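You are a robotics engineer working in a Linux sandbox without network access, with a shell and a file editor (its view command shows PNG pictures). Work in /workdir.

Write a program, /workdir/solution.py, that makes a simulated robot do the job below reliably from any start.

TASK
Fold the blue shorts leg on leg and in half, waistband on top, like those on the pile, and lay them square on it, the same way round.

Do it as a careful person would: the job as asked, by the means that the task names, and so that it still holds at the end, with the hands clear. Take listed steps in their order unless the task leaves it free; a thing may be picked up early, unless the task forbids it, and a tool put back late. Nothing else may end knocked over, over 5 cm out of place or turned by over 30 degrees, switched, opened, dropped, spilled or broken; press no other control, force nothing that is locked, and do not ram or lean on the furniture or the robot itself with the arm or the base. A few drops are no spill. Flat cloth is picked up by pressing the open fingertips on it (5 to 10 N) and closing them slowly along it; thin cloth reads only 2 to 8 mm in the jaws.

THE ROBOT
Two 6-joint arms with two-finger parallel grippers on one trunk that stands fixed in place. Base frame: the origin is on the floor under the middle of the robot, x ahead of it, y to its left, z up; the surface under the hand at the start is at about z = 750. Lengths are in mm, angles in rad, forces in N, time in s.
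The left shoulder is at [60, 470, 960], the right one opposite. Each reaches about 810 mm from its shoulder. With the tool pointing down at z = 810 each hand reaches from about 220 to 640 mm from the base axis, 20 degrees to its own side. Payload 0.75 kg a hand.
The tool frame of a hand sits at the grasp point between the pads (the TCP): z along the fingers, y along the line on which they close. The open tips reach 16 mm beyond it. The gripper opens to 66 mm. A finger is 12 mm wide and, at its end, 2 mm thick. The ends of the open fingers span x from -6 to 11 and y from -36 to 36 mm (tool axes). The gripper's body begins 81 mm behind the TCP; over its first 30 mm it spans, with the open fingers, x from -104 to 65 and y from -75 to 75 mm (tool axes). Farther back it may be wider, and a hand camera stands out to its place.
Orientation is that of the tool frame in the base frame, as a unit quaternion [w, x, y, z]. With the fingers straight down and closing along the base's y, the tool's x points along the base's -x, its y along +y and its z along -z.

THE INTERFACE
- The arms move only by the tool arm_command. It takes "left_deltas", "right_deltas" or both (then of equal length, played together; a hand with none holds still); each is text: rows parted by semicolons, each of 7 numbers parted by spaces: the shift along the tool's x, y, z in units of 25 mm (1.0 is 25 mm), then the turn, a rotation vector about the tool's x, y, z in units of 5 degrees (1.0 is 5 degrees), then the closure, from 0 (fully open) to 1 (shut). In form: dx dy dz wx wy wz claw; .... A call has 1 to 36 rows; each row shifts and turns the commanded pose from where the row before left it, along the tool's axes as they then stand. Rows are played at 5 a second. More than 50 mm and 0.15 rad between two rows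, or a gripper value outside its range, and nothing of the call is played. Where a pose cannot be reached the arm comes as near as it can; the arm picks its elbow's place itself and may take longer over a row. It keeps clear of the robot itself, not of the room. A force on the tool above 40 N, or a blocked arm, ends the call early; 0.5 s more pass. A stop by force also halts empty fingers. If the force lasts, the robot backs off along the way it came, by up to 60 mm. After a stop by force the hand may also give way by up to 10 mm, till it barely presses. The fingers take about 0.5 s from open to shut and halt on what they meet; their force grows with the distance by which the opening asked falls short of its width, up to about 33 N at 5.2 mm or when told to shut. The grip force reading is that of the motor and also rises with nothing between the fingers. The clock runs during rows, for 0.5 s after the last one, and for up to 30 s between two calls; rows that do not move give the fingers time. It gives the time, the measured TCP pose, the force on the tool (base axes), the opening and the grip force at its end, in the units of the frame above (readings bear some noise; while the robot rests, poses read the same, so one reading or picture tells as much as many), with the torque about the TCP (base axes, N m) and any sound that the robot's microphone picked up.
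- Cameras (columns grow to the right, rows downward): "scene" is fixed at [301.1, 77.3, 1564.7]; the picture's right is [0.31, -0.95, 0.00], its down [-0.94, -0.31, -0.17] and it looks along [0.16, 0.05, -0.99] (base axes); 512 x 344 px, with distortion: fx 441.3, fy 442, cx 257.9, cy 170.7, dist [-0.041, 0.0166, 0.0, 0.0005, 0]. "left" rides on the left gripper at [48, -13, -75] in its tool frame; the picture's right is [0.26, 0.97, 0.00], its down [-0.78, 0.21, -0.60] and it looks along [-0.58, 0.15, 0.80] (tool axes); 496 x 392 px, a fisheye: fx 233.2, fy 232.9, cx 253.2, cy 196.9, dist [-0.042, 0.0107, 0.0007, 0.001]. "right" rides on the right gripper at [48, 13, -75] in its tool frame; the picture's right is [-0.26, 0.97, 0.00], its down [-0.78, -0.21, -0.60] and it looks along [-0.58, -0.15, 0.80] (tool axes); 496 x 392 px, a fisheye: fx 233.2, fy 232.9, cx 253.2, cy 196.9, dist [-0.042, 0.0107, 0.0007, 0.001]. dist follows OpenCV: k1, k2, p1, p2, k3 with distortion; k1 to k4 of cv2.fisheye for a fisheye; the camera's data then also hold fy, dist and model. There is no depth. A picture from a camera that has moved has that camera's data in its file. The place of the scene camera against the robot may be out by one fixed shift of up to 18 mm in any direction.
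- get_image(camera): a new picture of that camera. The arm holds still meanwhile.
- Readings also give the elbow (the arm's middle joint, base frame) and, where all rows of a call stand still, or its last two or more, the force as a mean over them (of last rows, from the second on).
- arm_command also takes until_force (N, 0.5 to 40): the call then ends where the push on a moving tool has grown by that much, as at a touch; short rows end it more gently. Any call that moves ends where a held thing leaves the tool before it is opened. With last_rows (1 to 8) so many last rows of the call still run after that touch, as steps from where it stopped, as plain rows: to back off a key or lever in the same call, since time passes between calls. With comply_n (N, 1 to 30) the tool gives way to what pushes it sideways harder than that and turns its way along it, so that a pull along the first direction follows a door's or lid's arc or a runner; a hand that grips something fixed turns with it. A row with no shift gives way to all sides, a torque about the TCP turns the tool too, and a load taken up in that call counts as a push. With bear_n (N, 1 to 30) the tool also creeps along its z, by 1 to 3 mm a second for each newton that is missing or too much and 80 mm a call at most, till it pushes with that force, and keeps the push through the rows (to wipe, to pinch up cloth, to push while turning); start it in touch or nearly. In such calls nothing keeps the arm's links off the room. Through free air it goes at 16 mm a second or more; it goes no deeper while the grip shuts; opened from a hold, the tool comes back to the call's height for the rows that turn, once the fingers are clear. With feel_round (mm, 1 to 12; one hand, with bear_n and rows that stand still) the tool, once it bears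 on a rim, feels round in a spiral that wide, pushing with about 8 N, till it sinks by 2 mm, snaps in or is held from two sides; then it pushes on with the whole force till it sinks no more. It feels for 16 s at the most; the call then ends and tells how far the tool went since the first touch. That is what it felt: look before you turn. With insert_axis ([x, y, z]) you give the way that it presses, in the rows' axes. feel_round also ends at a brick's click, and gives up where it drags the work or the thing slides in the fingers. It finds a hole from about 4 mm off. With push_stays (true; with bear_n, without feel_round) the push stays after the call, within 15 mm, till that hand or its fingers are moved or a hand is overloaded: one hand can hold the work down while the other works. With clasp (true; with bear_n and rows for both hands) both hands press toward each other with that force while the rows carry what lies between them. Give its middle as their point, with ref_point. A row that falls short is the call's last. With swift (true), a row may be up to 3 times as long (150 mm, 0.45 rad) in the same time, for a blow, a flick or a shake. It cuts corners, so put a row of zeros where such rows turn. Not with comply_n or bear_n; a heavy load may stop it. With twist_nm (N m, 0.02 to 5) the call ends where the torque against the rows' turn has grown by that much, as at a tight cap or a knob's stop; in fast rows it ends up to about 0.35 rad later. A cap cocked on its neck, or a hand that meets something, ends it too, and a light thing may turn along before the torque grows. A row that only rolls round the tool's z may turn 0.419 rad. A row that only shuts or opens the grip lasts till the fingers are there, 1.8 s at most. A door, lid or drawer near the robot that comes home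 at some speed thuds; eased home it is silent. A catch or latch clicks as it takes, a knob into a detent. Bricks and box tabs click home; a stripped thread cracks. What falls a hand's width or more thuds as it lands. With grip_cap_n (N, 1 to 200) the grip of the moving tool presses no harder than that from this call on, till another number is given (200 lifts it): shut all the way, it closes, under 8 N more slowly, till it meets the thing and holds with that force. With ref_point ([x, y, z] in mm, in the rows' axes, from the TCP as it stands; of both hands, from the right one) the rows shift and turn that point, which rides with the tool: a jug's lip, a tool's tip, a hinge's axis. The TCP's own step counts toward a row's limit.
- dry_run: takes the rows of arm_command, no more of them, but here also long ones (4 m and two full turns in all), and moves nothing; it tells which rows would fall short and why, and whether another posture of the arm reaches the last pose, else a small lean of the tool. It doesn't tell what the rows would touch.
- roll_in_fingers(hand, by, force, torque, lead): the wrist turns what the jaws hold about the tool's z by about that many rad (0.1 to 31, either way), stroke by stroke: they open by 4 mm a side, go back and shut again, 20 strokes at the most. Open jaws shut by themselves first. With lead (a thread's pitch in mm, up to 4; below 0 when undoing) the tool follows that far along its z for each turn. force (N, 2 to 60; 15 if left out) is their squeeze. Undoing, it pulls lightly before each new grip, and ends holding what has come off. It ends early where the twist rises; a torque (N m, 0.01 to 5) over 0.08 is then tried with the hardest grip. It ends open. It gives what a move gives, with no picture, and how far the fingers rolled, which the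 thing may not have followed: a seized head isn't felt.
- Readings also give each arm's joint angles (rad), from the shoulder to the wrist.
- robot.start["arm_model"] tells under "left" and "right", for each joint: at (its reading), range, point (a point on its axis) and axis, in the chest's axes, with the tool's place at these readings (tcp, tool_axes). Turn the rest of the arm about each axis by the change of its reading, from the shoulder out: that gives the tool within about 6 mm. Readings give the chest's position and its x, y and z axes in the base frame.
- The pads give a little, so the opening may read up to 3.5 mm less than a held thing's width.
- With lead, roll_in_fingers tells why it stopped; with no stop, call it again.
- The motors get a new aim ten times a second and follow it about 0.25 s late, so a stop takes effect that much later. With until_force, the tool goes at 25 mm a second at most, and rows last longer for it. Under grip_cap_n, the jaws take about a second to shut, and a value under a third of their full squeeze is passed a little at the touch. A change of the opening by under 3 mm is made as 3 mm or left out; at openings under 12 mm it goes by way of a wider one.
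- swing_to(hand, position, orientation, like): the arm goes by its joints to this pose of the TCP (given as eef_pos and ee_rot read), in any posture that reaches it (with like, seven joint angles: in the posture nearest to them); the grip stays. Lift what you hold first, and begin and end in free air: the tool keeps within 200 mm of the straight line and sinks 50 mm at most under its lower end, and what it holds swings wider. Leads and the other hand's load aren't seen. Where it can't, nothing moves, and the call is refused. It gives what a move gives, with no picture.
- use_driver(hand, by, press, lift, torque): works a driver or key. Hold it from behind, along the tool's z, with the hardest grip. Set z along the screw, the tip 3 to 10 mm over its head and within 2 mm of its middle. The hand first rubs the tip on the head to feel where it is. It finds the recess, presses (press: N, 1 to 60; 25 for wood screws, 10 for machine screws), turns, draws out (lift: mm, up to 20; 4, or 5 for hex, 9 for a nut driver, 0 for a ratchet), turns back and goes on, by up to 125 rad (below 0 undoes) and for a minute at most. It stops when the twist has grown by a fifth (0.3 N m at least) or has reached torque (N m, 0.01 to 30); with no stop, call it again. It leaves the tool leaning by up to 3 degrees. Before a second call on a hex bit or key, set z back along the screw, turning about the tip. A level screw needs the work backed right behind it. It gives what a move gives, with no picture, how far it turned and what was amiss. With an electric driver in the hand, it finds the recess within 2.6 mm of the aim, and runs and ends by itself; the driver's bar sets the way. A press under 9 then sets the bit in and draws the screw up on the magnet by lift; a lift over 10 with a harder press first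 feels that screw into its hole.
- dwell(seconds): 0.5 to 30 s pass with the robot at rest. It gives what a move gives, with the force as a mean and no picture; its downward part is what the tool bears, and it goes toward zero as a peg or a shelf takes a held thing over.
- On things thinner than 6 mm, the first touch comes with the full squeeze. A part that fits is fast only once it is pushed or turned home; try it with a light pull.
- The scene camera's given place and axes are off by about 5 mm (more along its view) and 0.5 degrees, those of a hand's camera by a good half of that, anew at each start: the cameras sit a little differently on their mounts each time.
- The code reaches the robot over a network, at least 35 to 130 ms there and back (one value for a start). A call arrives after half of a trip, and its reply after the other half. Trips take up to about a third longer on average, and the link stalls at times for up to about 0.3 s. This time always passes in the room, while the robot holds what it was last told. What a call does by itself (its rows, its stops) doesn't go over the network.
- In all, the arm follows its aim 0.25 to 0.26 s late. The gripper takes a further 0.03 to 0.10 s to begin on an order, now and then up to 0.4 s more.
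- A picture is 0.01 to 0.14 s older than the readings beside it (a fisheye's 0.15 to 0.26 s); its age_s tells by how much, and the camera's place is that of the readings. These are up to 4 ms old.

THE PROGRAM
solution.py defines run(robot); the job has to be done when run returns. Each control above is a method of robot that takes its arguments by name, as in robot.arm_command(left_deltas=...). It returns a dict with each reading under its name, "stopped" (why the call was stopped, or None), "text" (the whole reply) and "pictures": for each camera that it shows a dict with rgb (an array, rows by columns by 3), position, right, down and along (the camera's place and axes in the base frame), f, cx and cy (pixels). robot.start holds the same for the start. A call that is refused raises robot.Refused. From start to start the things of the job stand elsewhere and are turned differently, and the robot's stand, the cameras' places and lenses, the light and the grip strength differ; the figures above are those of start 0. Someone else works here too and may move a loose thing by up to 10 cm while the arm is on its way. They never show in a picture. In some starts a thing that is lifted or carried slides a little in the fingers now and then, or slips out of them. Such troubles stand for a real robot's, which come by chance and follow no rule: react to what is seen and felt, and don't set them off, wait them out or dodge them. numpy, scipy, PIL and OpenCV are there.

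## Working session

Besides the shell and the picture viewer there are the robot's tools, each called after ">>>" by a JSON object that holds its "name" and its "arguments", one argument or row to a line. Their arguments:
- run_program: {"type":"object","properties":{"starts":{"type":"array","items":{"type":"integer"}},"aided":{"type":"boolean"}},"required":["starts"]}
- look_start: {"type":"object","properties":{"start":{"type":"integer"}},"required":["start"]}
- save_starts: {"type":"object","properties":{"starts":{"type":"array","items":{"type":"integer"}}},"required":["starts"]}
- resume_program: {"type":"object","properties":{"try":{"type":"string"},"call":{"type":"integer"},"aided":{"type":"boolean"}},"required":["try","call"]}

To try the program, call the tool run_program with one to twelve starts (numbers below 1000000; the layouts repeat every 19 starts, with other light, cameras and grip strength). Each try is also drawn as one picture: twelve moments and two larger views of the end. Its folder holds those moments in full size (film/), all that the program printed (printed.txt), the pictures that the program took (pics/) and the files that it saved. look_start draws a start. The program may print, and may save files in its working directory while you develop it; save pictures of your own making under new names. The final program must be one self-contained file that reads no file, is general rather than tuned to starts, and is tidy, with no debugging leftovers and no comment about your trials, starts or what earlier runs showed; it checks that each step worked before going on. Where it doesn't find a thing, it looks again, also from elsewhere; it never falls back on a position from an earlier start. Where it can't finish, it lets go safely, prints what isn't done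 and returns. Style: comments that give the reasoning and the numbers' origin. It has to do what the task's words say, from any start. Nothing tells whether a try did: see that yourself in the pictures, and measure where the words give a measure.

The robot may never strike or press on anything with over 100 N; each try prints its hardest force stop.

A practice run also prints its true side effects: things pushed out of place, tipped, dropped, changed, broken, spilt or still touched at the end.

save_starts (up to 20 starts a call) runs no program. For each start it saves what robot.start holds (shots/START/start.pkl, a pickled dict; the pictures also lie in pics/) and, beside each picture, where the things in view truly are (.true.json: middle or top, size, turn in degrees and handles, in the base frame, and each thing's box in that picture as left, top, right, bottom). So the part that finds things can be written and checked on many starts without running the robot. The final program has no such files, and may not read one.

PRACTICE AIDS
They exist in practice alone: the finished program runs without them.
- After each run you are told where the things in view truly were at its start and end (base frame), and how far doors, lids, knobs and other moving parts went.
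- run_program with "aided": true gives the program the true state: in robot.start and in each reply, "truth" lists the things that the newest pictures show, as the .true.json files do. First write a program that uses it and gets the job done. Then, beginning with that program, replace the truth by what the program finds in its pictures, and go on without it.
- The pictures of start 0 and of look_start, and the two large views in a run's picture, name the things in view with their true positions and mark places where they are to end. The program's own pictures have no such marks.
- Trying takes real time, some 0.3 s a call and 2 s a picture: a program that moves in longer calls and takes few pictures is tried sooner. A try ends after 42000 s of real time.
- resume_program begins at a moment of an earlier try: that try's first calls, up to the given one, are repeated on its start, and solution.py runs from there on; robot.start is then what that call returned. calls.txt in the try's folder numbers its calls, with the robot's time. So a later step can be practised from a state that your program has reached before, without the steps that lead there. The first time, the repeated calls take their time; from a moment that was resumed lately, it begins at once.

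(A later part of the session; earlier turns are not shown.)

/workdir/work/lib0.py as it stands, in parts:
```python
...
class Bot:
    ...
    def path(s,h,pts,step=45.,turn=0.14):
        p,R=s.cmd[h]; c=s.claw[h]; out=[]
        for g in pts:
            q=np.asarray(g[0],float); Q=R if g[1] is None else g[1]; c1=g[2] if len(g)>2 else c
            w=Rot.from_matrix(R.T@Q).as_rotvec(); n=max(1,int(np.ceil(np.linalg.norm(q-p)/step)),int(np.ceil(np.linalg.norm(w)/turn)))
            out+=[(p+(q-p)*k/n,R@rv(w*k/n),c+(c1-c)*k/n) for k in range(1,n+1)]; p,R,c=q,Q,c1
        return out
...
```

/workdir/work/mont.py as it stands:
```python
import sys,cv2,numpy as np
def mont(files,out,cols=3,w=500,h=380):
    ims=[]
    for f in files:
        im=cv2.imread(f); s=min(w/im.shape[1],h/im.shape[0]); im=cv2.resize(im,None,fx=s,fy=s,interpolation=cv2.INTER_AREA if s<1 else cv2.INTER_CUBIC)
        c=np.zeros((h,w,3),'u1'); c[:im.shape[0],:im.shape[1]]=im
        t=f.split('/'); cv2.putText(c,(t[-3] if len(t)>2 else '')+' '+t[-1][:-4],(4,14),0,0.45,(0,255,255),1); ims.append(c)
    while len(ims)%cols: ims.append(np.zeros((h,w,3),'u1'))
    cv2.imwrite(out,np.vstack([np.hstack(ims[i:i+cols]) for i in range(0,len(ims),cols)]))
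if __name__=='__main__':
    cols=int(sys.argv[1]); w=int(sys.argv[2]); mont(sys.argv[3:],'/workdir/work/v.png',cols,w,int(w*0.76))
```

>>> {"name": "run_program", "arguments": {
  "starts": [2,8,7,14,3,15,1,9],
  "aided": true
}}

```text
start 2: the program ran to its end; ended at 108 s after 95 calls; force stops 0; side effects: none; picture: runs/007_start2/film.png
truly, at the start (base frame, mm): blue shorts middle [462.0, 64.0, 753.0], its own corners (two of the hem, then the upper outer ends) [[215.0, -246.0, 756.0], [233.0, 388.0, 756.0], [709.0, 256.0, 757.0], [698.0, -137.0, 760.0]], the middle of its top edge [704.0, 57.0, 753.0], 100% lying open; folded beige shorts middle [424.0, 645.0, 774.0], turned -88.0 degrees; folded grey shorts middle [417.0, 631.0, 758.0], turned -91.0 degrees
truly, at the end (base frame, mm): blue shorts middle [374.0, 153.0, 764.0], its own corners (two of the hem, then the upper outer ends) [[399.0, -57.0, 751.0], [419.0, 167.0, 751.0], [551.0, 241.0, 754.0], [476.0, 73.0, 774.0]], the middle of its top edge [461.0, 267.0, 785.0], 36% lying open; folded beige shorts middle [424.0, 645.0, 774.0], turned -88.0 degrees; folded grey shorts middle [417.0, 631.0, 758.0], turned -91.0 degrees
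8.0, 767.0] top 785.0
touch t=79.2 real=1559 left tip=[413.9 163.2 755.5] off=[ 9.7 -1.1  7.2] z=[  0.8  -0.4 -57.3] F=[-6.9  5.1  8.2] T=[0.16, -0.17, 0.01] gap=65.7 sq=0.2
shut t=83.0 real=1629 left tip=[419.3 163.7 755.5] off=[15.1 -0.6  7.2] z=[  1.2  -0.5 -57.3] F=[-1.6  4.5  8.6] T=[-0.02, 0.01, -0.07] gap=2.9 sq=33.1
touch t=86.5 real=1694 right tip=[459.3 -60.6 759. ] off=[-4.  13.2  7.2] z=[  0.4   0.6 -57.3] F=[-6.1 -6.6  9. ] T=[-0.15, 0.36, 0.09] gap=65.9 sq=0.0
shut t=89.7 real=1764 right tip=[461.7 -59.2 757.1] off=[-1.5 14.5  7.2] z=[  0.8   0.7 -57.3] F=[-6.2 -6.4  7.3] T=[0.04, 0.09, 0.03] gap=3.6 sq=32.5
    gripped own [[308.0, -162.0, 762.0], [355.0, 118.0, 752.0], [721.0, 166.0, 754.0], [663.0, 95.0, 766.0]] neck [595.0, 277.0, 777.0] top 784.0
lift t=90.8 real=1793 left tip=[418.7 166.9 803. ] off=[0. 0. 0.] z=[  0.9   0.6 -57.3] F=[ 0.6 -0.8 -5.1] T=[-0.11, -0.03, 0.16] gap=2.9 sq=32.9
lift t=90.8 real=1793 right tip=[457.2 -55.3 798.6] off=[0. 0. 0.] z=[  0.3   2.5 -57.2] F=[ 7.   6.4 -4. ] T=[-0.03, -0.05, -0.06] gap=3.4 sq=32.7
    lift own [[311.0, -161.0, 762.0], [354.0, 119.0, 752.0], [719.0, 165.0, 754.0], [659.0, 93.0, 766.0]] neck [595.0, 276.0, 777.0] top 821.0
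top2 t=93.4 real=1836 left tip=[ 521.3  215.  1075.9] off=[ 1.4  1.5 10.9] z=[ 11.6  -6.9 -55.7] F=[-2.7  0.7 -2.7] T=[0.1, 0.14, 0.13] gap=2.9 sq=33.3
top2 t=93.4 real=1836 right tip=[ 514.6  -12.7 1058.4] off=[-5.4  0.8 -6.7] z=[ 25.6  26.2 -44. ] F=[ 3.8  2.9 -4.1] T=[-0.1, 0.14, 0.11] gap=3.4 sq=33.0
    top2 own [[548.0, -37.0, 873.0], [419.0, 167.0, 752.0], [529.0, 236.0, 758.0], [571.0, 88.0, 844.0]] neck [588.0, 257.0, 869.0] top 1088.0
    mid2 own [[357.0, -48.0, 765.0], [419.0, 167.0, 751.0], [550.0, 246.0, 753.0], [481.0, 71.0, 770.0]] neck [475.0, 265.0, 769.0] top 978.0
down2 t=98.0 real=1918 left tip=[261.4 210.8 786.7] off=[11.4 -2.6 11.5] z=[  1.6  -1.5 -57.3] F=[ 0.9 -0.6  3.5] T=[0.03, 0.08, 0.01] gap=2.9 sq=32.5
down2 t=98.0 real=1918 right tip=[257.1  -7.7 792.3] off=[ 6.9  5.5 17.3] z=[  1.6   1.2 -57.3] F=[1.3 1.5 2.6] T=[-0.04, 0.04, 0.07] gap=3.4 sq=33.2
    down2 own [[399.0, -57.0, 751.0], [419.0, 167.0, 751.0], [551.0, 241.0, 754.0], [476.0, 73.0, 774.0]] neck [461.0, 267.0, 785.0] top 812.0
    end own [[399.0, -57.0, 751.0], [419.0, 167.0, 751.0], [551.0, 241.0, 754.0], [476.0, 73.0, 774.0]] neck [461.0, 267.0, 785.0] top 796.0
    end folded beige shorts [424.0, 645.0, 774.0] -88.0
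    end folded grey shorts [417.0, 631.0, 758.0] -91.0

start 8: the program ran to its end; ended at 100 s after 95 calls; force stops 0; side effects: none; picture: runs/007_start8/film.png
truly, at the start (base frame, mm): blue shorts middle [431.0, 17.0, 753.0], its own corners (two of the hem, then the upper outer ends) [[192.0, -299.0, 756.0], [194.0, 335.0, 756.0], [673.0, 215.0, 756.0], [671.0, -179.0, 760.0]], the middle of its top edge [673.0, 16.0, 753.0], 100% lying open
truly, at the end (base frame, mm): blue shorts middle [444.0, 133.0, 762.0], its own corners (two of the hem, then the upper outer ends) [[278.0, -40.0, 751.0], [527.0, 309.0, 752.0], [606.0, 57.0, 752.0], [601.0, 31.0, 759.0]], the middle of its top edge [623.0, 221.0, 779.0], 44% lying open; folded beige shorts middle [365.0, 584.0, 774.0], turned -82.0 degrees; folded grey shorts middle [361.0, 575.0, 758.0], turned -85.0 degrees
6 -1.8  7.2] z=[  0.7  -0.6 -57.3] F=[-5.9  6.1  7.9] T=[-0.07, -0.09, -0.03] gap=3.5 sq=28.4
touch t=80.1 real=1466 right tip=[ 521.9 -143.3  753. ] off=[-3.2 14.8  7.2] z=[  0.4   0.2 -57.3] F=[-8.6 -7.   5.5] T=[-0.07, 0.18, 0.1] gap=66.0 sq=0.1
shut t=84.1 real=1591 right tip=[ 526.5 -140.5  752.9] off=[ 1.4 17.8  7.2] z=[  1.4   0.7 -57.3] F=[-9.9 -6.9  8.6] T=[0.05, -0.09, 0.0] gap=3.5 sq=28.6
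    gripped own [[469.0, -185.0, 769.0], [482.0, 276.0, 754.0], [722.0, 142.0, 753.0], [733.0, 124.0, 765.0]] neck [604.0, 268.0, 774.0] top 809.0
lift t=85.4 real=1628 left tip=[448.6  72.7 797.1] off=[0. 0. 0.] z=[  0.7   1.1 -57.3] F=[-0.5 -0.2 -4.5] T=[-0.13, 0.04, -0.06] gap=3.5 sq=28.3
lift t=85.4 real=1628 right tip=[ 517.1 -136.7  795. ] off=[0. 0. 0.] z=[ -1.5   1.4 -57.3] F=[-2.6 -0.8 -4.5] T=[0.02, -0.13, -0.03] gap=3.5 sq=29.3
    lift own [[465.0, -179.0, 765.0], [482.0, 276.0, 754.0], [722.0, 142.0, 753.0], [733.0, 123.0, 766.0]] neck [604.0, 268.0, 773.0] top 821.0
top2 t=88.2 real=1679 left tip=[ 519.   218.4 1062.7] off=[-1.1  6.3 -2.3] z=[ 10.9  -7.  -55.8] F=[ 0.8 -1.7 -5. ] T=[0.0, -0.06, 0.18] gap=3.5 sq=27.8
top2 t=88.2 real=1679 right tip=[ 513.1  -10.  1063.6] off=[-6.9  2.  -1.4] z=[ 26.1  26.7 -43.5] F=[ 5.9  4.8 -2.3] T=[-0.14, 0.12, 0.11] gap=3.5 sq=29.0
    top2 own [[490.0, -8.0, 993.0], [520.0, 308.0, 752.0], [660.0, 82.0, 752.0], [664.0, 57.0, 756.0]] neck [643.0, 251.0, 767.0] top 1087.0
    mid2 own [[353.0, -31.0, 895.0], [524.0, 311.0, 752.0], [646.0, 74.0, 752.0], [647.0, 48.0, 758.0]] neck [639.0, 244.0, 773.0] top 982.0
    mid2 folded beige shorts [365.0, 584.0, 774.0] -82.0
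    mid2 folded grey shorts [361.0, 575.0, 758.0] -85.0
down2 t=93.0 real=1770 left tip=[260.9 206.4 788.2] off=[10.8 -6.1 12.7] z=[  2.1  -2.4 -57.2] F=[ 1.7 -1.5  1.7] T=[0.0, 0.01, -0.04] gap=3.5 sq=27.8
down2 t=93.0 real=1770 right tip=[259.3  -9.2 793.1] off=[ 9.2  3.3 18.2] z=[  2.    1.3 -57.2] F=[2.1 1.5 3.3] T=[0.0, 0.02, 0.08] gap=3.5 sq=29.0
    down2 own [[266.0, -37.0, 753.0], [527.0, 309.0, 752.0], [606.0, 57.0, 753.0], [601.0, 31.0, 760.0]] neck [622.0, 220.0, 782.0] top 815.0
    down2 folded grey shorts [361.0, 575.0, 758.0] -85.0
    down2 folded beige shorts [365.0, 584.0, 774.0] -82.0
    end own [[278.0, -40.0, 751.0], [527.0, 309.0, 752.0], [606.0, 57.0, 752.0], [601.0, 31.0, 759.0]] neck [623.0, 221.0, 779.0] top 800.0
    end folded beige shorts [365.0, 584.0, 774.0] -82.0
    end folded grey shorts [361.0, 575.0, 758.0] -85.0

start 7: the program ran to its end; ended at 113 s after 95 calls; force stops 0; side effects: none; picture: runs/007_start7/film.png
truly, at the start (base frame, mm): blue shorts middle [452.0, 56.0, 753.0], its own corners (two of the hem, then the upper outer ends) [[226.0, -270.0, 756.0], [203.0, 364.0, 756.0], [686.0, 263.0, 756.0], [700.0, -130.0, 760.0]], the middle of its top edge [694.0, 65.0, 753.0], 100% lying open
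truly, at the end (base frame, mm): blue shorts middle [529.0, 53.0, 764.0], its own corners (two of the hem, then the upper outer ends) [[378.0, -218.0, 752.0], [395.0, 271.0, 752.0], [670.0, 122.0, 775.0], [668.0, 97.0, 779.0]], the middle of its top edge [508.0, 194.0, 782.0], 48% lying open; folded beige shorts middle [403.0, 601.0, 774.0], turned -67.0 degrees; folded grey shorts middle [392.0, 602.0, 758.0], turned -69.0 degrees
 0.9  7.2] z=[  0.3  -0.2 -57.3] F=[-8.4  6.5  5.2] T=[0.02, 0.06, -0.02] gap=65.7 sq=0.1
shut t=89.9 real=1637 left tip=[452.8 156.8 752.9] off=[16.8 -5.2  7.2] z=[  1.5  -1.4 -57.3] F=[ 0.2 -0.2  8.6] T=[-0.07, 0.01, 0.0] gap=5.6 sq=4.1
touch t=91.7 real=1680 right tip=[618.8 -11.6 764.9] off=[-3.6 13.6  7.2] z=[ 26.8  26.2 -43.3] F=[-12.8  -9.3   9.2] T=[0.04, 0.22, 0.02] gap=66.0 sq=0.2
shut t=100.2 real=1859 right tip=[618.8  -5.4 765.1] off=[-3.6 19.9  7.2] z=[ 27.3  26.9 -42.6] F=[-10.9  -5.8  11.2] T=[0.13, -0.03, -0.05] gap=7.1 sq=5.6
    gripped own [[425.0, -183.0, 752.0], [449.0, 279.0, 752.0], [686.0, 98.0, 778.0], [669.0, 89.0, 787.0]] neck [580.0, 247.0, 787.0] top 808.0
lift t=101.6 real=1899 left tip=[451.7 157.6 753. ] off=[0. 0. 0.] z=[  4.4  -4.7 -56.9] F=[ 8.4 -7.7 -0.3] T=[0.03, -0.01, 0.1] gap=5.6 sq=3.8
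lift t=101.6 real=1899 right tip=[617.2  -6.  764.7] off=[0. 0. 0.] z=[ 25.6  27.2 -43.4] F=[-11.5  -7.9   7.6] T=[0.09, -0.08, -0.05] gap=6.8 sq=4.7
    lift own [[425.0, -183.0, 752.0], [448.0, 279.0, 752.0], [686.0, 98.0, 778.0], [669.0, 89.0, 788.0]] neck [579.0, 247.0, 787.0] top 808.0
top2 t=103.3 real=1950 left tip=[447.2 161.8 769.1] off=[ -72.9  -62.6 -288.9] z=[  7.2  -7.3 -56.4] F=[ 8.7 -7.9 -4.9] T=[0.06, 0.04, 0.02] gap=3.7 sq=29.4
top2 t=103.3 real=1950 right tip=[614.1  -8.6 764.8] off=[  92.    12.5 -301.9] z=[ 23.7  27.  -44.6] F=[-13.6  -8.5   6.6] T=[0.19, -0.05, -0.07] gap=6.8 sq=5.0
    top2 own [[424.0, -186.0, 752.0], [443.0, 281.0, 752.0], [682.0, 101.0, 778.0], [666.0, 91.0, 788.0]] neck [570.0, 245.0, 787.0] top 807.0
    top2 folded grey shorts [392.0, 602.0, 758.0] -69.0
    mid2 own [[425.0, -186.0, 752.0], [400.0, 270.0, 752.0], [663.0, 121.0, 777.0], [650.0, 107.0, 787.0]] neck [519.0, 234.0, 786.0] top 807.0
down2 t=106.1 real=2033 left tip=[415.  142.1 752.1] off=[174.1 -89.7 -16.7] z=[ 11.8 -10.  -55.2] F=[ 9.2  2.7 26.2] T=[0.12, 0.0, 0.06] gap=3.7 sq=28.9
down2 t=106.1 real=2033 right tip=[617.8  -7.4 763.9] off=[366.5  13.  -18.1] z=[ 25.6  30.2 -41.4] F=[ 4.2  8.9 19.3] T=[0.04, 0.15, 0.04] gap=7.1 sq=5.9
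    down2 own [[425.0, -186.0, 752.0], [394.0, 264.0, 752.0], [661.0, 123.0, 777.0], [648.0, 109.0, 787.0]] neck [514.0, 232.0, 786.0] top 807.0
    end own [[378.0, -218.0, 752.0], [395.0, 271.0, 752.0], [670.0, 122.0, 775.0], [668.0, 97.0, 779.0]] neck [508.0, 194.0, 782.0] top 799.0
    end folded beige shorts [403.0, 601.0, 774.0] -67.0
    end folded grey shorts [392.0, 602.0, 758.0] -69.0

start 14: the program ran to its end; ended at 113 s after 96 calls; force stops 1, the hardest at 53 N; side effects: none; picture: runs/007_start14/film.png
truly, at the start (base frame, mm): blue shorts middle [449.0, -97.0, 753.0], its own corners (two of the hem, then the upper outer ends) [[230.0, -428.0, 756.0], [193.0, 205.0, 756.0], [678.0, 115.0, 757.0], [701.0, -277.0, 760.0]], the middle of its top edge [690.0, -83.0, 753.0], 100% lying open
truly, at the end (base frame, mm): blue shorts middle [359.0, 91.0, 764.0], its own corners (two of the hem, then the upper outer ends) [[363.0, -83.0, 751.0], [255.0, 289.0, 765.0], [580.0, 83.0, 754.0], [552.0, 41.0, 764.0]], the middle of its top edge [497.0, 222.0, 783.0], 39% lying open; folded beige shorts middle [396.0, 483.0, 774.0], turned -101.0 degrees; folded grey shorts middle [391.0, 480.0, 758.0], turned -103.0 degrees; iron heat dial middle [315.0, 791.0, 939.0], turned to 0.0 degrees (shut 0.0, open 270.0); iron middle [300.0, 791.0, 936.0], turned 0.0 degrees
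truly, parts that move: iron heat dial turns from 0 (shut) to 270 (open) degrees: 0 at the start, 0 to 0 on the way, 0 at the end
pped own [[537.0, -244.0, 752.0], [433.0, 173.0, 765.0], [743.0, 197.0, 753.0], [741.0, 155.0, 762.0]] neck [583.0, 270.0, 776.0] top 804.0
    gripped folded grey shorts [391.0, 480.0, 758.0] -103.0
    gripped folded beige shorts [396.0, 483.0, 774.0] -101.0
lift t=95.0 real=1932 left tip=[462.9 143.2 769.1] off=[0. 0. 0.] z=[  8.8 -16.5 -54.2] F=[ 8.5 -6.8 -5.2] T=[0.08, 0.09, 0.05] gap=5.2 sq=2.3
lift t=95.0 real=1932 right tip=[569.4 -69.9 773.2] off=[0. 0. 0.] z=[  2.5  20.4 -53.5] F=[-15.5  -9.    2.4] T=[-0.03, -0.07, -0.05] gap=3.8 sq=24.0
    lift own [[539.0, -245.0, 752.0], [432.0, 181.0, 752.0], [743.0, 197.0, 753.0], [741.0, 155.0, 762.0]] neck [583.0, 269.0, 776.0] top 804.0
    lift folded grey shorts [391.0, 480.0, 758.0] -103.0
    lift folded beige shorts [396.0, 483.0, 774.0] -101.0
top2 t=96.7 real=1968 left tip=[464.7 145.7 804.9] off=[ -58.7  -80.5 -251.1] z=[ 10.5 -20.6 -52.4] F=[ 8.7 -7.8 -5. ] T=[0.07, 0.11, 0.02] gap=3.8 sq=24.2
top2 t=96.7 real=1968 right tip=[568.9 -71.4 784. ] off=[  45.8  -48.2 -278.6] z=[  0.7  21.7 -53. ] F=[-1.4  0.5  0.8] T=[-0.1, -0.11, -0.08] gap=3.8 sq=23.6
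    top2 own [[540.0, -244.0, 752.0], [450.0, 152.0, 752.0], [743.0, 197.0, 753.0], [741.0, 155.0, 762.0]] neck [585.0, 269.0, 778.0] top 820.0
    top2 folded grey shorts [391.0, 480.0, 758.0] -103.0
    top2 folded beige shorts [396.0, 483.0, 774.0] -101.0
    mid2 own [[509.0, -269.0, 752.0], [371.0, 163.0, 761.0], [706.0, 184.0, 753.0], [707.0, 141.0, 763.0]] neck [543.0, 244.0, 778.0] top 802.0
    mid2 folded grey shorts [391.0, 480.0, 758.0] -103.0
    mid2 folded beige shorts [396.0, 483.0, 774.0] -101.0
down2 t=102.0 real=2088 left tip=[261.2 231.2 777.5] off=[11.5  6.1  2.2] z=[  0.6 -40.2 -40.8] F=[ 2.3 -1.2  4.3] T=[0.13, 0.06, 0.08] gap=3.8 sq=23.3
down2 t=102.0 real=2088 right tip=[260.5 -19.4 779.9] off=[10.4  5.4  4.6] z=[  1.3  40.5 -40.5] F=[2.3 1.9 4.5] T=[0.0, -0.03, 0.03] gap=3.8 sq=23.8
    down2 own [[358.0, -80.0, 752.0], [249.0, 271.0, 764.0], [580.0, 82.0, 754.0], [551.0, 40.0, 764.0]] neck [500.0, 220.0, 786.0] top 810.0
    down2 folded grey shorts [391.0, 480.0, 758.0] -103.0
    down2 folded beige shorts [396.0, 483.0, 774.0] -101.0
    end own [[363.0, -83.0, 751.0], [255.0, 289.0, 765.0], [580.0, 83.0, 754.0], [552.0, 41.0, 764.0]] neck [497.0, 222.0, 783.0] top 808.0
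    end folded beige shorts [396.0, 483.0, 774.0] -101.0
    end folded grey shorts [391.0, 480.0, 758.0] -103.0
    end iron [300.0, 791.0, 936.0] 0.0

start 3: the program ran to its end; ended at 112 s after 100 calls; force stops 1, the hardest at 42 N; side effects: none; picture: runs/007_start3/film.png
truly, at the start (base frame, mm): blue shorts middle [498.0, 135.0, 753.0], its own corners (two of the hem, then the upper outer ends) [[277.0, -194.0, 756.0], [244.0, 439.0, 756.0], [729.0, 346.0, 757.0], [749.0, -47.0, 760.0]], the middle of its top edge [739.0, 147.0, 753.0], 100% lying open; folded beige shorts middle [504.0, 669.0, 774.0], turned -72.0 degrees; folded grey shorts middle [497.0, 667.0, 758.0], turned -74.0 degrees
truly, at the end (base frame, mm): blue shorts middle [410.0, 24.0, 770.0], its own corners (two of the hem, then the upper outer ends) [[403.0, 7.0, 781.0], [239.0, -92.0, 751.0], [649.0, 136.0, 751.0], [530.0, -101.0, 766.0]], the middle of its top edge [588.0, 62.0, 795.0], 28% lying open; folded beige shorts middle [504.0, 669.0, 774.0], turned -72.0 degrees; folded grey shorts middle [497.0, 667.0, 758.0], turned -74.0 degrees
 0.0] gap=65.6 sq=0.1
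shut t=90.3 real=1676 left tip=[428.6 202.8 781.1] off=[ 2.3 -3.1  4.2] z=[ 11.1 -43.9 -35.1] F=[ 2.1 -0.7  3.5] T=[0.14, 0.02, 0.04] gap=0.0 sq=22.5
touch t=92.6 real=1692 right tip=[486.3 -66.7 780.1] off=[-3.3 14.7  3.6] z=[ -9.8  44.4 -34.9] F=[-10.2  -5.9   8.1] T=[-0.16, -0.02, -0.09] gap=65.5 sq=0.0
under t=94.6 real=1724 right tip=[479.4 -23.4 780.6] off=[1.1 8.9 3.7] z=[ -9.4  44.4 -35. ] F=[-8.8 -8.2  6.4] T=[0.02, -0.01, 0.1] gap=65.8 sq=0.1
shut t=96.6 real=1762 right tip=[476.1 -23.4 775.4] off=[-2.8 16.8  3.5] z=[ -9.7  44.  -35.4] F=[2.  2.3 3. ] T=[-0.09, 0.01, -0.06] gap=4.4 sq=6.2
    gripped own [[439.0, -148.0, 753.0], [236.0, -90.0, 751.0], [652.0, 148.0, 751.0], [721.0, 177.0, 756.0]] neck [597.0, 301.0, 792.0] top 804.0
lift t=98.0 real=1792 left tip=[426.  202.1 832.2] off=[0. 0. 0.] z=[  9.9 -44.  -35.3] F=[ 5.5 -3.4 -5.3] T=[0.08, -0.09, 0.04] gap=0.0 sq=22.3
lift t=98.0 real=1792 right tip=[472.8 -18.1 818.9] off=[0. 0. 0.] z=[-11.   45.2 -33.5] F=[-0.4 -0.7 -6.3] T=[0.09, -0.11, -0.1] gap=4.4 sq=6.4
    lift own [[428.0, -149.0, 754.0], [236.0, -90.0, 751.0], [652.0, 148.0, 751.0], [721.0, 177.0, 756.0]] neck [597.0, 300.0, 793.0] top 838.0
top2 t=100.5 real=1831 left tip=[ 512.2  218.8 1066.6] off=[-7.8  2.9  1.6] z=[ -0.  -45.1 -35.4] F=[-10.2   2.3  -3.5] T=[-0.1, -0.06, -0.04] gap=0.0 sq=23.1
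top2 t=100.5 real=1831 right tip=[ 515.1  -16.2 1080.5] off=[-4.7 -0.2 15.5] z=[  0.5  45.5 -34.9] F=[-16.7 -11.   -7.6] T=[0.09, -0.05, 0.03] gap=4.6 sq=7.0
    top2 own [[467.0, 0.0, 900.0], [236.0, -91.0, 752.0], [654.0, 134.0, 751.0], [520.0, -83.0, 774.0]] neck [629.0, 53.0, 752.0] top 1088.0
    mid2 own [[422.0, -1.0, 791.0], [237.0, -91.0, 753.0], [655.0, 133.0, 751.0], [508.0, -93.0, 758.0]] neck [626.0, 53.0, 778.0] top 954.0
down2 t=105.7 real=1917 left tip=[256.6 216.6 784.2] off=[6.9 0.6 8.8] z=[  1.  -45.1 -35.3] F=[ 3.2 -0.1  2.8] T=[0.13, 0.02, 0.0] gap=0.0 sq=22.7
down2 t=105.7 real=1917 right tip=[260.7  -9.2 795.7] off=[10.7  7.  20.5] z=[  1.8  45.8 -34.3] F=[1.6 1.9 3.9] T=[-0.14, 0.01, -0.09] gap=4.4 sq=5.9
    down2 own [[403.0, 6.0, 780.0], [238.0, -90.0, 751.0], [649.0, 136.0, 751.0], [530.0, -100.0, 767.0]] neck [587.0, 62.0, 798.0] top 816.0
    end own [[403.0, 7.0, 781.0], [239.0, -92.0, 751.0], [649.0, 136.0, 751.0], [530.0, -101.0, 766.0]] neck [588.0, 62.0, 795.0] top 822.0
    end folded beige shorts [504.0, 669.0, 774.0] -72.0
    end folded grey shorts [497.0, 667.0, 758.0] -74.0

start 15: the program ran to its end; ended at 120 s after 102 calls; force stops 0; side effects: none; picture: runs/007_start15/film.png
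truly, at the start (base frame, mm): blue shorts middle [432.0, 2.0, 753.0], its own corners (two of the hem, then the upper outer ends) [[207.0, -324.0, 756.0], [182.0, 310.0, 756.0], [666.0, 209.0, 757.0], [680.0, -184.0, 760.0]], the middle of its top edge [674.0, 11.0, 753.0], 100% lying open
truly, at the end (base frame, mm): blue shorts middle [381.0, 152.0, 763.0], its own corners (two of the hem, then the upper outer ends) [[348.0, -55.0, 752.0], [449.0, 109.0, 752.0], [503.0, 221.0, 751.0], [518.0, 50.0, 758.0]], the middle of its top edge [513.0, 242.0, 786.0], 35% lying open; folded beige shorts middle [426.0, 557.0, 774.0], turned -69.0 degrees; folded grey shorts middle [417.0, 557.0, 758.0], turned -72.0 degrees
15.9  42.6 -34.8] F=[-7.7 -4.3  6.9] T=[-0.28, 0.1, -0.14] gap=65.0 sq=0.1
under t=100.3 real=1432 right tip=[ 449.2 -135.3  784.5] off=[-1.3  6.8  4.6] z=[-15.   42.7 -35.1] F=[-1.9 -1.5  2.1] T=[0.02, -0.04, 0.2] gap=65.8 sq=0.1
shut t=102.4 real=1490 right tip=[ 449.7 -138.5  779.5] off=[-3.2 10.4  5. ] z=[-14.9  42.5 -35.4] F=[-3.8 -0.3  2.5] T=[-0.04, 0.06, -0.15] gap=3.9 sq=29.1
    gripped own [[298.0, -275.0, 755.0], [129.0, 193.0, 666.0], [514.0, 339.0, 758.0], [687.0, -5.0, 761.0]] neck [614.0, 173.0, 753.0] top 788.0
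lift t=104.0 real=1545 left tip=[389.9  34.8 829.1] off=[0. 0. 0.] z=[ 15.9 -42.4 -35.2] F=[ 2.7 -4.8 -7. ] T=[-0.1, -0.01, -0.09] gap=4.2 sq=29.1
lift t=104.0 real=1545 right tip=[ 443.6 -136.1  832.1] off=[0. 0. 0.] z=[-15.5  43.7 -33.7] F=[10.   3.5 -6. ] T=[-0.09, -0.27, 0.04] gap=3.9 sq=28.4
    lift own [[311.0, -261.0, 756.0], [127.0, 174.0, 668.0], [516.0, 333.0, 759.0], [677.0, -19.0, 762.0]] neck [613.0, 163.0, 753.0] top 837.0
top2 t=107.2 real=1604 left tip=[ 519.   195.6 1070.6] off=[-1.   3.6  5.5] z=[  0.  -45.6 -34.8] F=[-12.4   1.4  -5.3] T=[-0.12, -0.08, 0.03] gap=4.2 sq=29.3
top2 t=107.2 real=1604 right tip=[ 520.1    9.6 1071.5] off=[-0.8  1.3  6.1] z=[  0.2  45.2 -35.3] F=[-5.1 -3.4 -1.4] T=[0.08, -0.15, 0.02] gap=3.9 sq=29.3
    top2 own [[500.0, -47.0, 902.0], [453.0, 110.0, 752.0], [503.0, 224.0, 751.0], [538.0, 43.0, 809.0]] neck [599.0, 228.0, 822.0] top 1075.0
    mid2 own [[350.0, -51.0, 766.0], [453.0, 110.0, 752.0], [503.0, 220.0, 751.0], [527.0, 45.0, 757.0]] neck [551.0, 237.0, 781.0] top 949.0
    mid2 folded beige shorts [426.0, 557.0, 774.0] -69.0
    mid2 folded grey shorts [417.0, 557.0, 758.0] -72.0
down2 t=112.6 real=1699 left tip=[257.5 186.5 783.2] off=[ 7.4 -5.6  8. ] z=[  1.6 -45.9 -34.3] F=[3.1 0.1 3.1] T=[0.17, 0.03, 0.05] gap=4.2 sq=28.7
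down2 t=112.6 real=1699 right tip=[256.2  10.7 789.7] off=[ 5.7  2.7 14.9] z=[  0.8  45.4 -35. ] F=[2.  1.9 3.4] T=[-0.16, 0.01, -0.05] gap=3.9 sq=28.5
    down2 own [[346.0, -56.0, 753.0], [449.0, 109.0, 752.0], [503.0, 221.0, 751.0], [518.0, 50.0, 758.0]] neck [512.0, 242.0, 786.0] top 795.0
    down2 folded beige shorts [426.0, 557.0, 774.0] -69.0
    down2 folded grey shorts [417.0, 557.0, 758.0] -72.0
    end own [[348.0, -55.0, 752.0], [449.0, 109.0, 752.0], [503.0, 221.0, 751.0], [518.0, 50.0, 758.0]] neck [513.0, 242.0, 786.0] top 793.0
    end folded beige shorts [426.0, 557.0, 774.0] -69.0
    end folded grey shorts [417.0, 557.0, 758.0] -72.0

start 1: the program crashed; ended at 11 s after 10 calls; force stops 0; side effects: none; picture: runs/007_start1/film.png
truly, at the start (base frame, mm): blue shorts middle [494.0, -110.0, 753.0], its own corners (two of the hem, then the upper outer ends) [[304.0, -458.0, 756.0], [213.0, 170.0, 756.0], [705.0, 121.0, 756.0], [761.0, -269.0, 760.0]], the middle of its top edge [733.0, -76.0, 753.0], 100% lying open; folded beige shorts middle [375.0, 459.0, 774.0], turned -92.0 degrees; folded grey shorts middle [367.0, 448.0, 758.0], turned -94.0 degrees
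truly, at the end (base frame, mm): blue shorts middle [494.0, -110.0, 753.0], its own corners (two of the hem, then the upper outer ends) [[304.0, -458.0, 756.0], [213.0, 170.0, 756.0], [705.0, 121.0, 756.0], [761.0, -269.0, 760.0]], the middle of its top edge [733.0, -76.0, 753.0], 100% lying open; folded beige shorts middle [375.0, 459.0, 774.0], turned -92.0 degrees; folded grey shorts middle [367.0, 448.0, 758.0], turned -94.0 degrees; iron heat dial middle [315.0, 791.0, 939.0], turned to 0.0 degrees (shut 0.0, open 270.0); iron middle [300.0, 791.0, 936.0], turned 0.0 degrees
truly, parts that move: iron heat dial turns from 0 (shut) to 270 (open) degrees: 0 at the start, 0 to 0 on the way, 0 at the end
shorts [ 256.  -146.3    8. ] [0.34, 0.26, 0.32, 0.2, 0.25, 0.21, 0.18] [array([-0.6,  8.4,  3.9,  1.1,  2.3,  0.7]), array([ 1.2, -9.4,  5. , -4.1, -3.4,  3.1])]
    pile own [[304.0, -458.0, 756.0], [213.0, 170.0, 756.0], [705.0, 121.0, 756.0], [761.0, -269.0, 760.0]] neck [733.0, -76.0, 753.0] top 767.0
    pile folded beige shorts [375.0, 459.0, 774.0] -92.0
    pile folded grey shorts [367.0, 448.0, 758.0] -94.0
Traceback (most recent call last):
  File "solution.py", line 645, in run
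    return push_test(job, c)
  File "solution.py", line 632, in push_test
    hands.move({'left': [(P.point(-90, y, 1000), orient(0, 0, 0), 0)]}, hold=1); snap(job, 'pile', ['left', 'scene'])
                                                                                 ~~~~^^^^^^^^^^^^^^^^^^^^^^^^^^^^^^^^
  File "solution.py", line 472, in snap
    else: print('   ', tag, t['name'], t['centre'], t['yaw'])
                                                    ~^^^^^^^
KeyError: 'yaw'

start 9: the program crashed; ended at 11 s after 10 calls; force stops 0; side effects: none; picture: runs/007_start9/film.png
truly, at the start (base frame, mm): blue shorts middle [436.0, 56.0, 753.0], its own corners (two of the hem, then the upper outer ends) [[217.0, -274.0, 756.0], [180.0, 359.0, 757.0], [666.0, 268.0, 757.0], [688.0, -125.0, 760.0]], the middle of its top edge [677.0, 70.0, 753.0], 100% lying open
truly, at the end (base frame, mm): blue shorts middle [436.0, 56.0, 753.0], its own corners (two of the hem, then the upper outer ends) [[217.0, -274.0, 756.0], [180.0, 359.0, 757.0], [666.0, 268.0, 757.0], [688.0, -125.0, 760.0]], the middle of its top edge [677.0, 70.0, 753.0], 100% lying open; folded beige shorts middle [402.0, 630.0, 774.0], turned -89.0 degrees; folded grey shorts middle [395.0, 616.0, 758.0], turned -92.0 degrees; iron heat dial middle [315.0, 941.0, 939.0], turned to 0.0 degrees (shut 0.0, open 270.0); iron middle [300.0, 941.0, 936.0], turned 0.0 degrees
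truly, parts that move: iron heat dial turns from 0 (shut) to 270 (open) degrees: 0 at the start, 0 to 0 on the way, 0 at the end
shorts [201.8  43.3   3.4] [0.21, 0.12, 0.28, 0.28, 0.21, 0.35, 0.06] [array([ 3.7,  3.8,  2. ,  1.5, -3.1, -3.5]), array([ 1.8,  3.4,  4.7,  2.2,  0.2, -3.5])]
    pile own [[217.0, -274.0, 756.0], [180.0, 359.0, 757.0], [666.0, 268.0, 757.0], [688.0, -125.0, 760.0]] neck [677.0, 70.0, 753.0] top 767.0
    pile folded beige shorts [402.0, 630.0, 774.0] -89.0
    pile folded grey shorts [395.0, 616.0, 758.0] -92.0
Traceback (most recent call last):
  File "solution.py", line 645, in run
    return push_test(job, c)
  File "solution.py", line 632, in push_test
    hands.move({'left': [(P.point(-90, y, 1000), orient(0, 0, 0), 0)]}, hold=1); snap(job, 'pile', ['left', 'scene'])
                                                                                 ~~~~^^^^^^^^^^^^^^^^^^^^^^^^^^^^^^^^
  File "solution.py", line 472, in snap
    else: print('   ', tag, t['name'], t['centre'], t['yaw'])
                                                    ~^^^^^^^
KeyError: 'yaw'
```

```bash
cd /workdir; cat > work/seq.py <<'E'
import sys,glob,os
sys.path.insert(0,'/workdir/work')
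from mont import mont
# seq.py cam idx,idx.. width runs...
cam=sys.argv[1]; idx=[int(i) for i in sys.argv[2].split(',')]; w=int(sys.argv[3]); fs=[]
for r in sys.argv[4:]:
    l=sorted(glob.glob(f'/workdir/runs/{r}/pics/*_{cam}.png')); fs+=[l[min(i,len(l)-1)] for i in idx]
mont(fs,'/workdir/work/v.png',len(idx),w,int(w*(0.675 if cam=='scene' else 0.79)))
E
python work/seq.py scene 2,4,6,7,9 380 007_start{2,8,7,14,3,15}; head -32 runs/007_start2/printed.txt | cut -c1-190
```

```text
    start own [[215.0, -246.0, 756.0], [233.0, 388.0, 756.0], [709.0, 256.0, 757.0], [698.0, -137.0, 760.0]] neck [704.0, 57.0, 753.0] top 767.0
    start folded beige shorts [424.0, 645.0, 774.0] -88.0
    start folded grey shorts [417.0, 631.0, 758.0] -91.0
shorts [223.4  68.4  -1.7] [0.2, 0.2, 0.23, 0.24, 0.31, 0.26, 0.19] [array([ 3.3, -1. ,  0.4, -0.5, -1.5,  3.1]), array([ 5.3, -4.7,  2.3, -2.6, -1.8,  1.8])]
touch t=11.4 real=120 left tip=[283.3 225.8 753.5] off=[ 5.3 -1.   4.8] z=[  0.6   0.1 -57.3] F=[-4.5  3.2 12.3] T=[0.02, 0.09, 0.13] gap=0.0 sq=25.7
touch t=14.9 real=232 right tip=[271.1 -86.6 756.9] off=[2.6 6.2 4.8] z=[  0.8   1.3 -57.3] F=[ 0.  -0.2 11. ] T=[-0.11, 0.08, 0.05] gap=0.0 sq=25.9
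slid t=16.1 real=267 left tip=[286.6 198.6 753.7] off=[9.7 4.  5. ] z=[  0.7   0.2 -57.3] F=[-3.4  7.8 12.3] T=[-0.07, 0.01, -0.08] gap=0.0 sq=25.6
slid t=16.1 real=267 right tip=[275.6 -60.3 757.2] off=[5.6 0.7 5.2] z=[  0.9   1.  -57.3] F=[-2.5 -9.8 10.7] T=[0.01, 0.04, 0.12] gap=0.0 sq=26.3
    gap own [[206.0, -215.0, 752.0], [222.0, 357.0, 753.0], [707.0, 257.0, 755.0], [695.0, -139.0, 759.0]] neck [704.0, 57.0, 753.0] top 766.0
    gap folded beige shorts [424.0, 645.0, 774.0] -88.0
    gap folded grey shorts [417.0, 631.0, 758.0] -91.0
numpy/_core/fromnumeric.py:3860: RuntimeWarning: Mean of empty slice.
  return _methods._mean(a, axis=axis, dtype=dtype,
numpy/_core/_methods.py:144: RuntimeWarning: invalid value encountered in scalar divide
  ret = ret.dtype.type(ret / rcount)
inner v [-10.3  -9.9  -9.6  -9.3  -9.1  -8.7  -8.3  -7.9   8.2   8.4   8.6   8.8   9.    9.1   9.5   9.6] hem [np.float64(nan), np.float64(nan)]
H [268.4  66.9 754. ]
overH t=22.7 real=331 right tip=[267.5  62.4 762.4] off=[-2.1  5.2  7.1] z=[ -0.2  -1.  -57.3] F=[-4.  -7.5 -0.1] T=[-0.04, -0.01, 0.03] gap=65.9 sq=0.0
touch t=24.6 real=370 right tip=[269.7  67.  757.2] off=[0.2 9.7 7.2] z=[  0.    0.1 -57.3] F=[-4.  -9.9  8.3] T=[-0.14, 0.02, 0.09] gap=65.9 sq=0.1
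shut t=29.7 real=513 right tip=[272.3  70.8 757.5] off=[ 2.8 13.5  7.2] z=[  0.4   0.9 -57.3] F=[-3.  -6.1  8.2] T=[-0.07, -0.04, 0.0] gap=2.1 sq=29.5
    H own [[195.0, -175.0, 763.0], [216.0, 341.0, 756.0], [704.0, 257.0, 755.0], [688.0, -139.0, 759.0]] neck [704.0, 57.0, 753.0] top 766.0
    H folded beige shorts [424.0, 645.0, 774.0] -88.0
    H folded grey shorts [417.0, 631.0, 758.0] -91.0
psi 24
touch t=35.3 real=652 left tip=[630.3 216.9 755.5] off=[ 2.3 -4.8  4.8] z=[ 12.2  -6.6 -55.6] F=[-3.2  1.8  6.6] T=[0.07, 0.16, -0.09] gap=0.0 sq=25.8
dragged t=37.1 real=693 left tip=[533.8 341.7 752.9] off=[  6.1 -19.    2.1] z=[  1.4  -2.  -57.2] F=[ 9.4 -4.1  6.3] T=[-0.11, 0.06, -0.06] gap=0.0 sq=25.4
dragged t=37.1 real=693 right tip=[275.8  77.5 758.6] off=[ 3.6  6.6 -6.8] z=[  0.6   1.  -57.3] F=[3.5 9.6 1.2] T=[-0.13, -0.01, -0.11] gap=2.1 sq=28.6
    dragged own [[256.0, -177.0, 765.0], [170.0, 338.0, 753.0], [593.0, 400.0, 755.0], [705.0, 21.0, 759.0]] neck [651.0, 209.0, 752.0] top 791.0
seat [193.9  69.   17. ] 102 neck [655.8 210.2 754. ]
W [609.9 196.1 754. ] 360.1473399112818
overW t=42.2 real=795 left tip=[611.1 195.4 765.3] off=[12.9  6.4 17.4] z=[ 11.7   3.7 -56. ] F=[1.6 0.2 2.3] T=[0.15, 0.04, -0.08] gap=65.5 sq=0.1
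touch t=45.8 real=871 left tip=[612.3 193.6 756.2] off=[14.1  4.7  7.2] z=[ 12.    3.2 -55.9] F=[-8.1  4.6  9.6] T=[0.0, 0.16, -0.1] gap=65.5 sq=0.0
```

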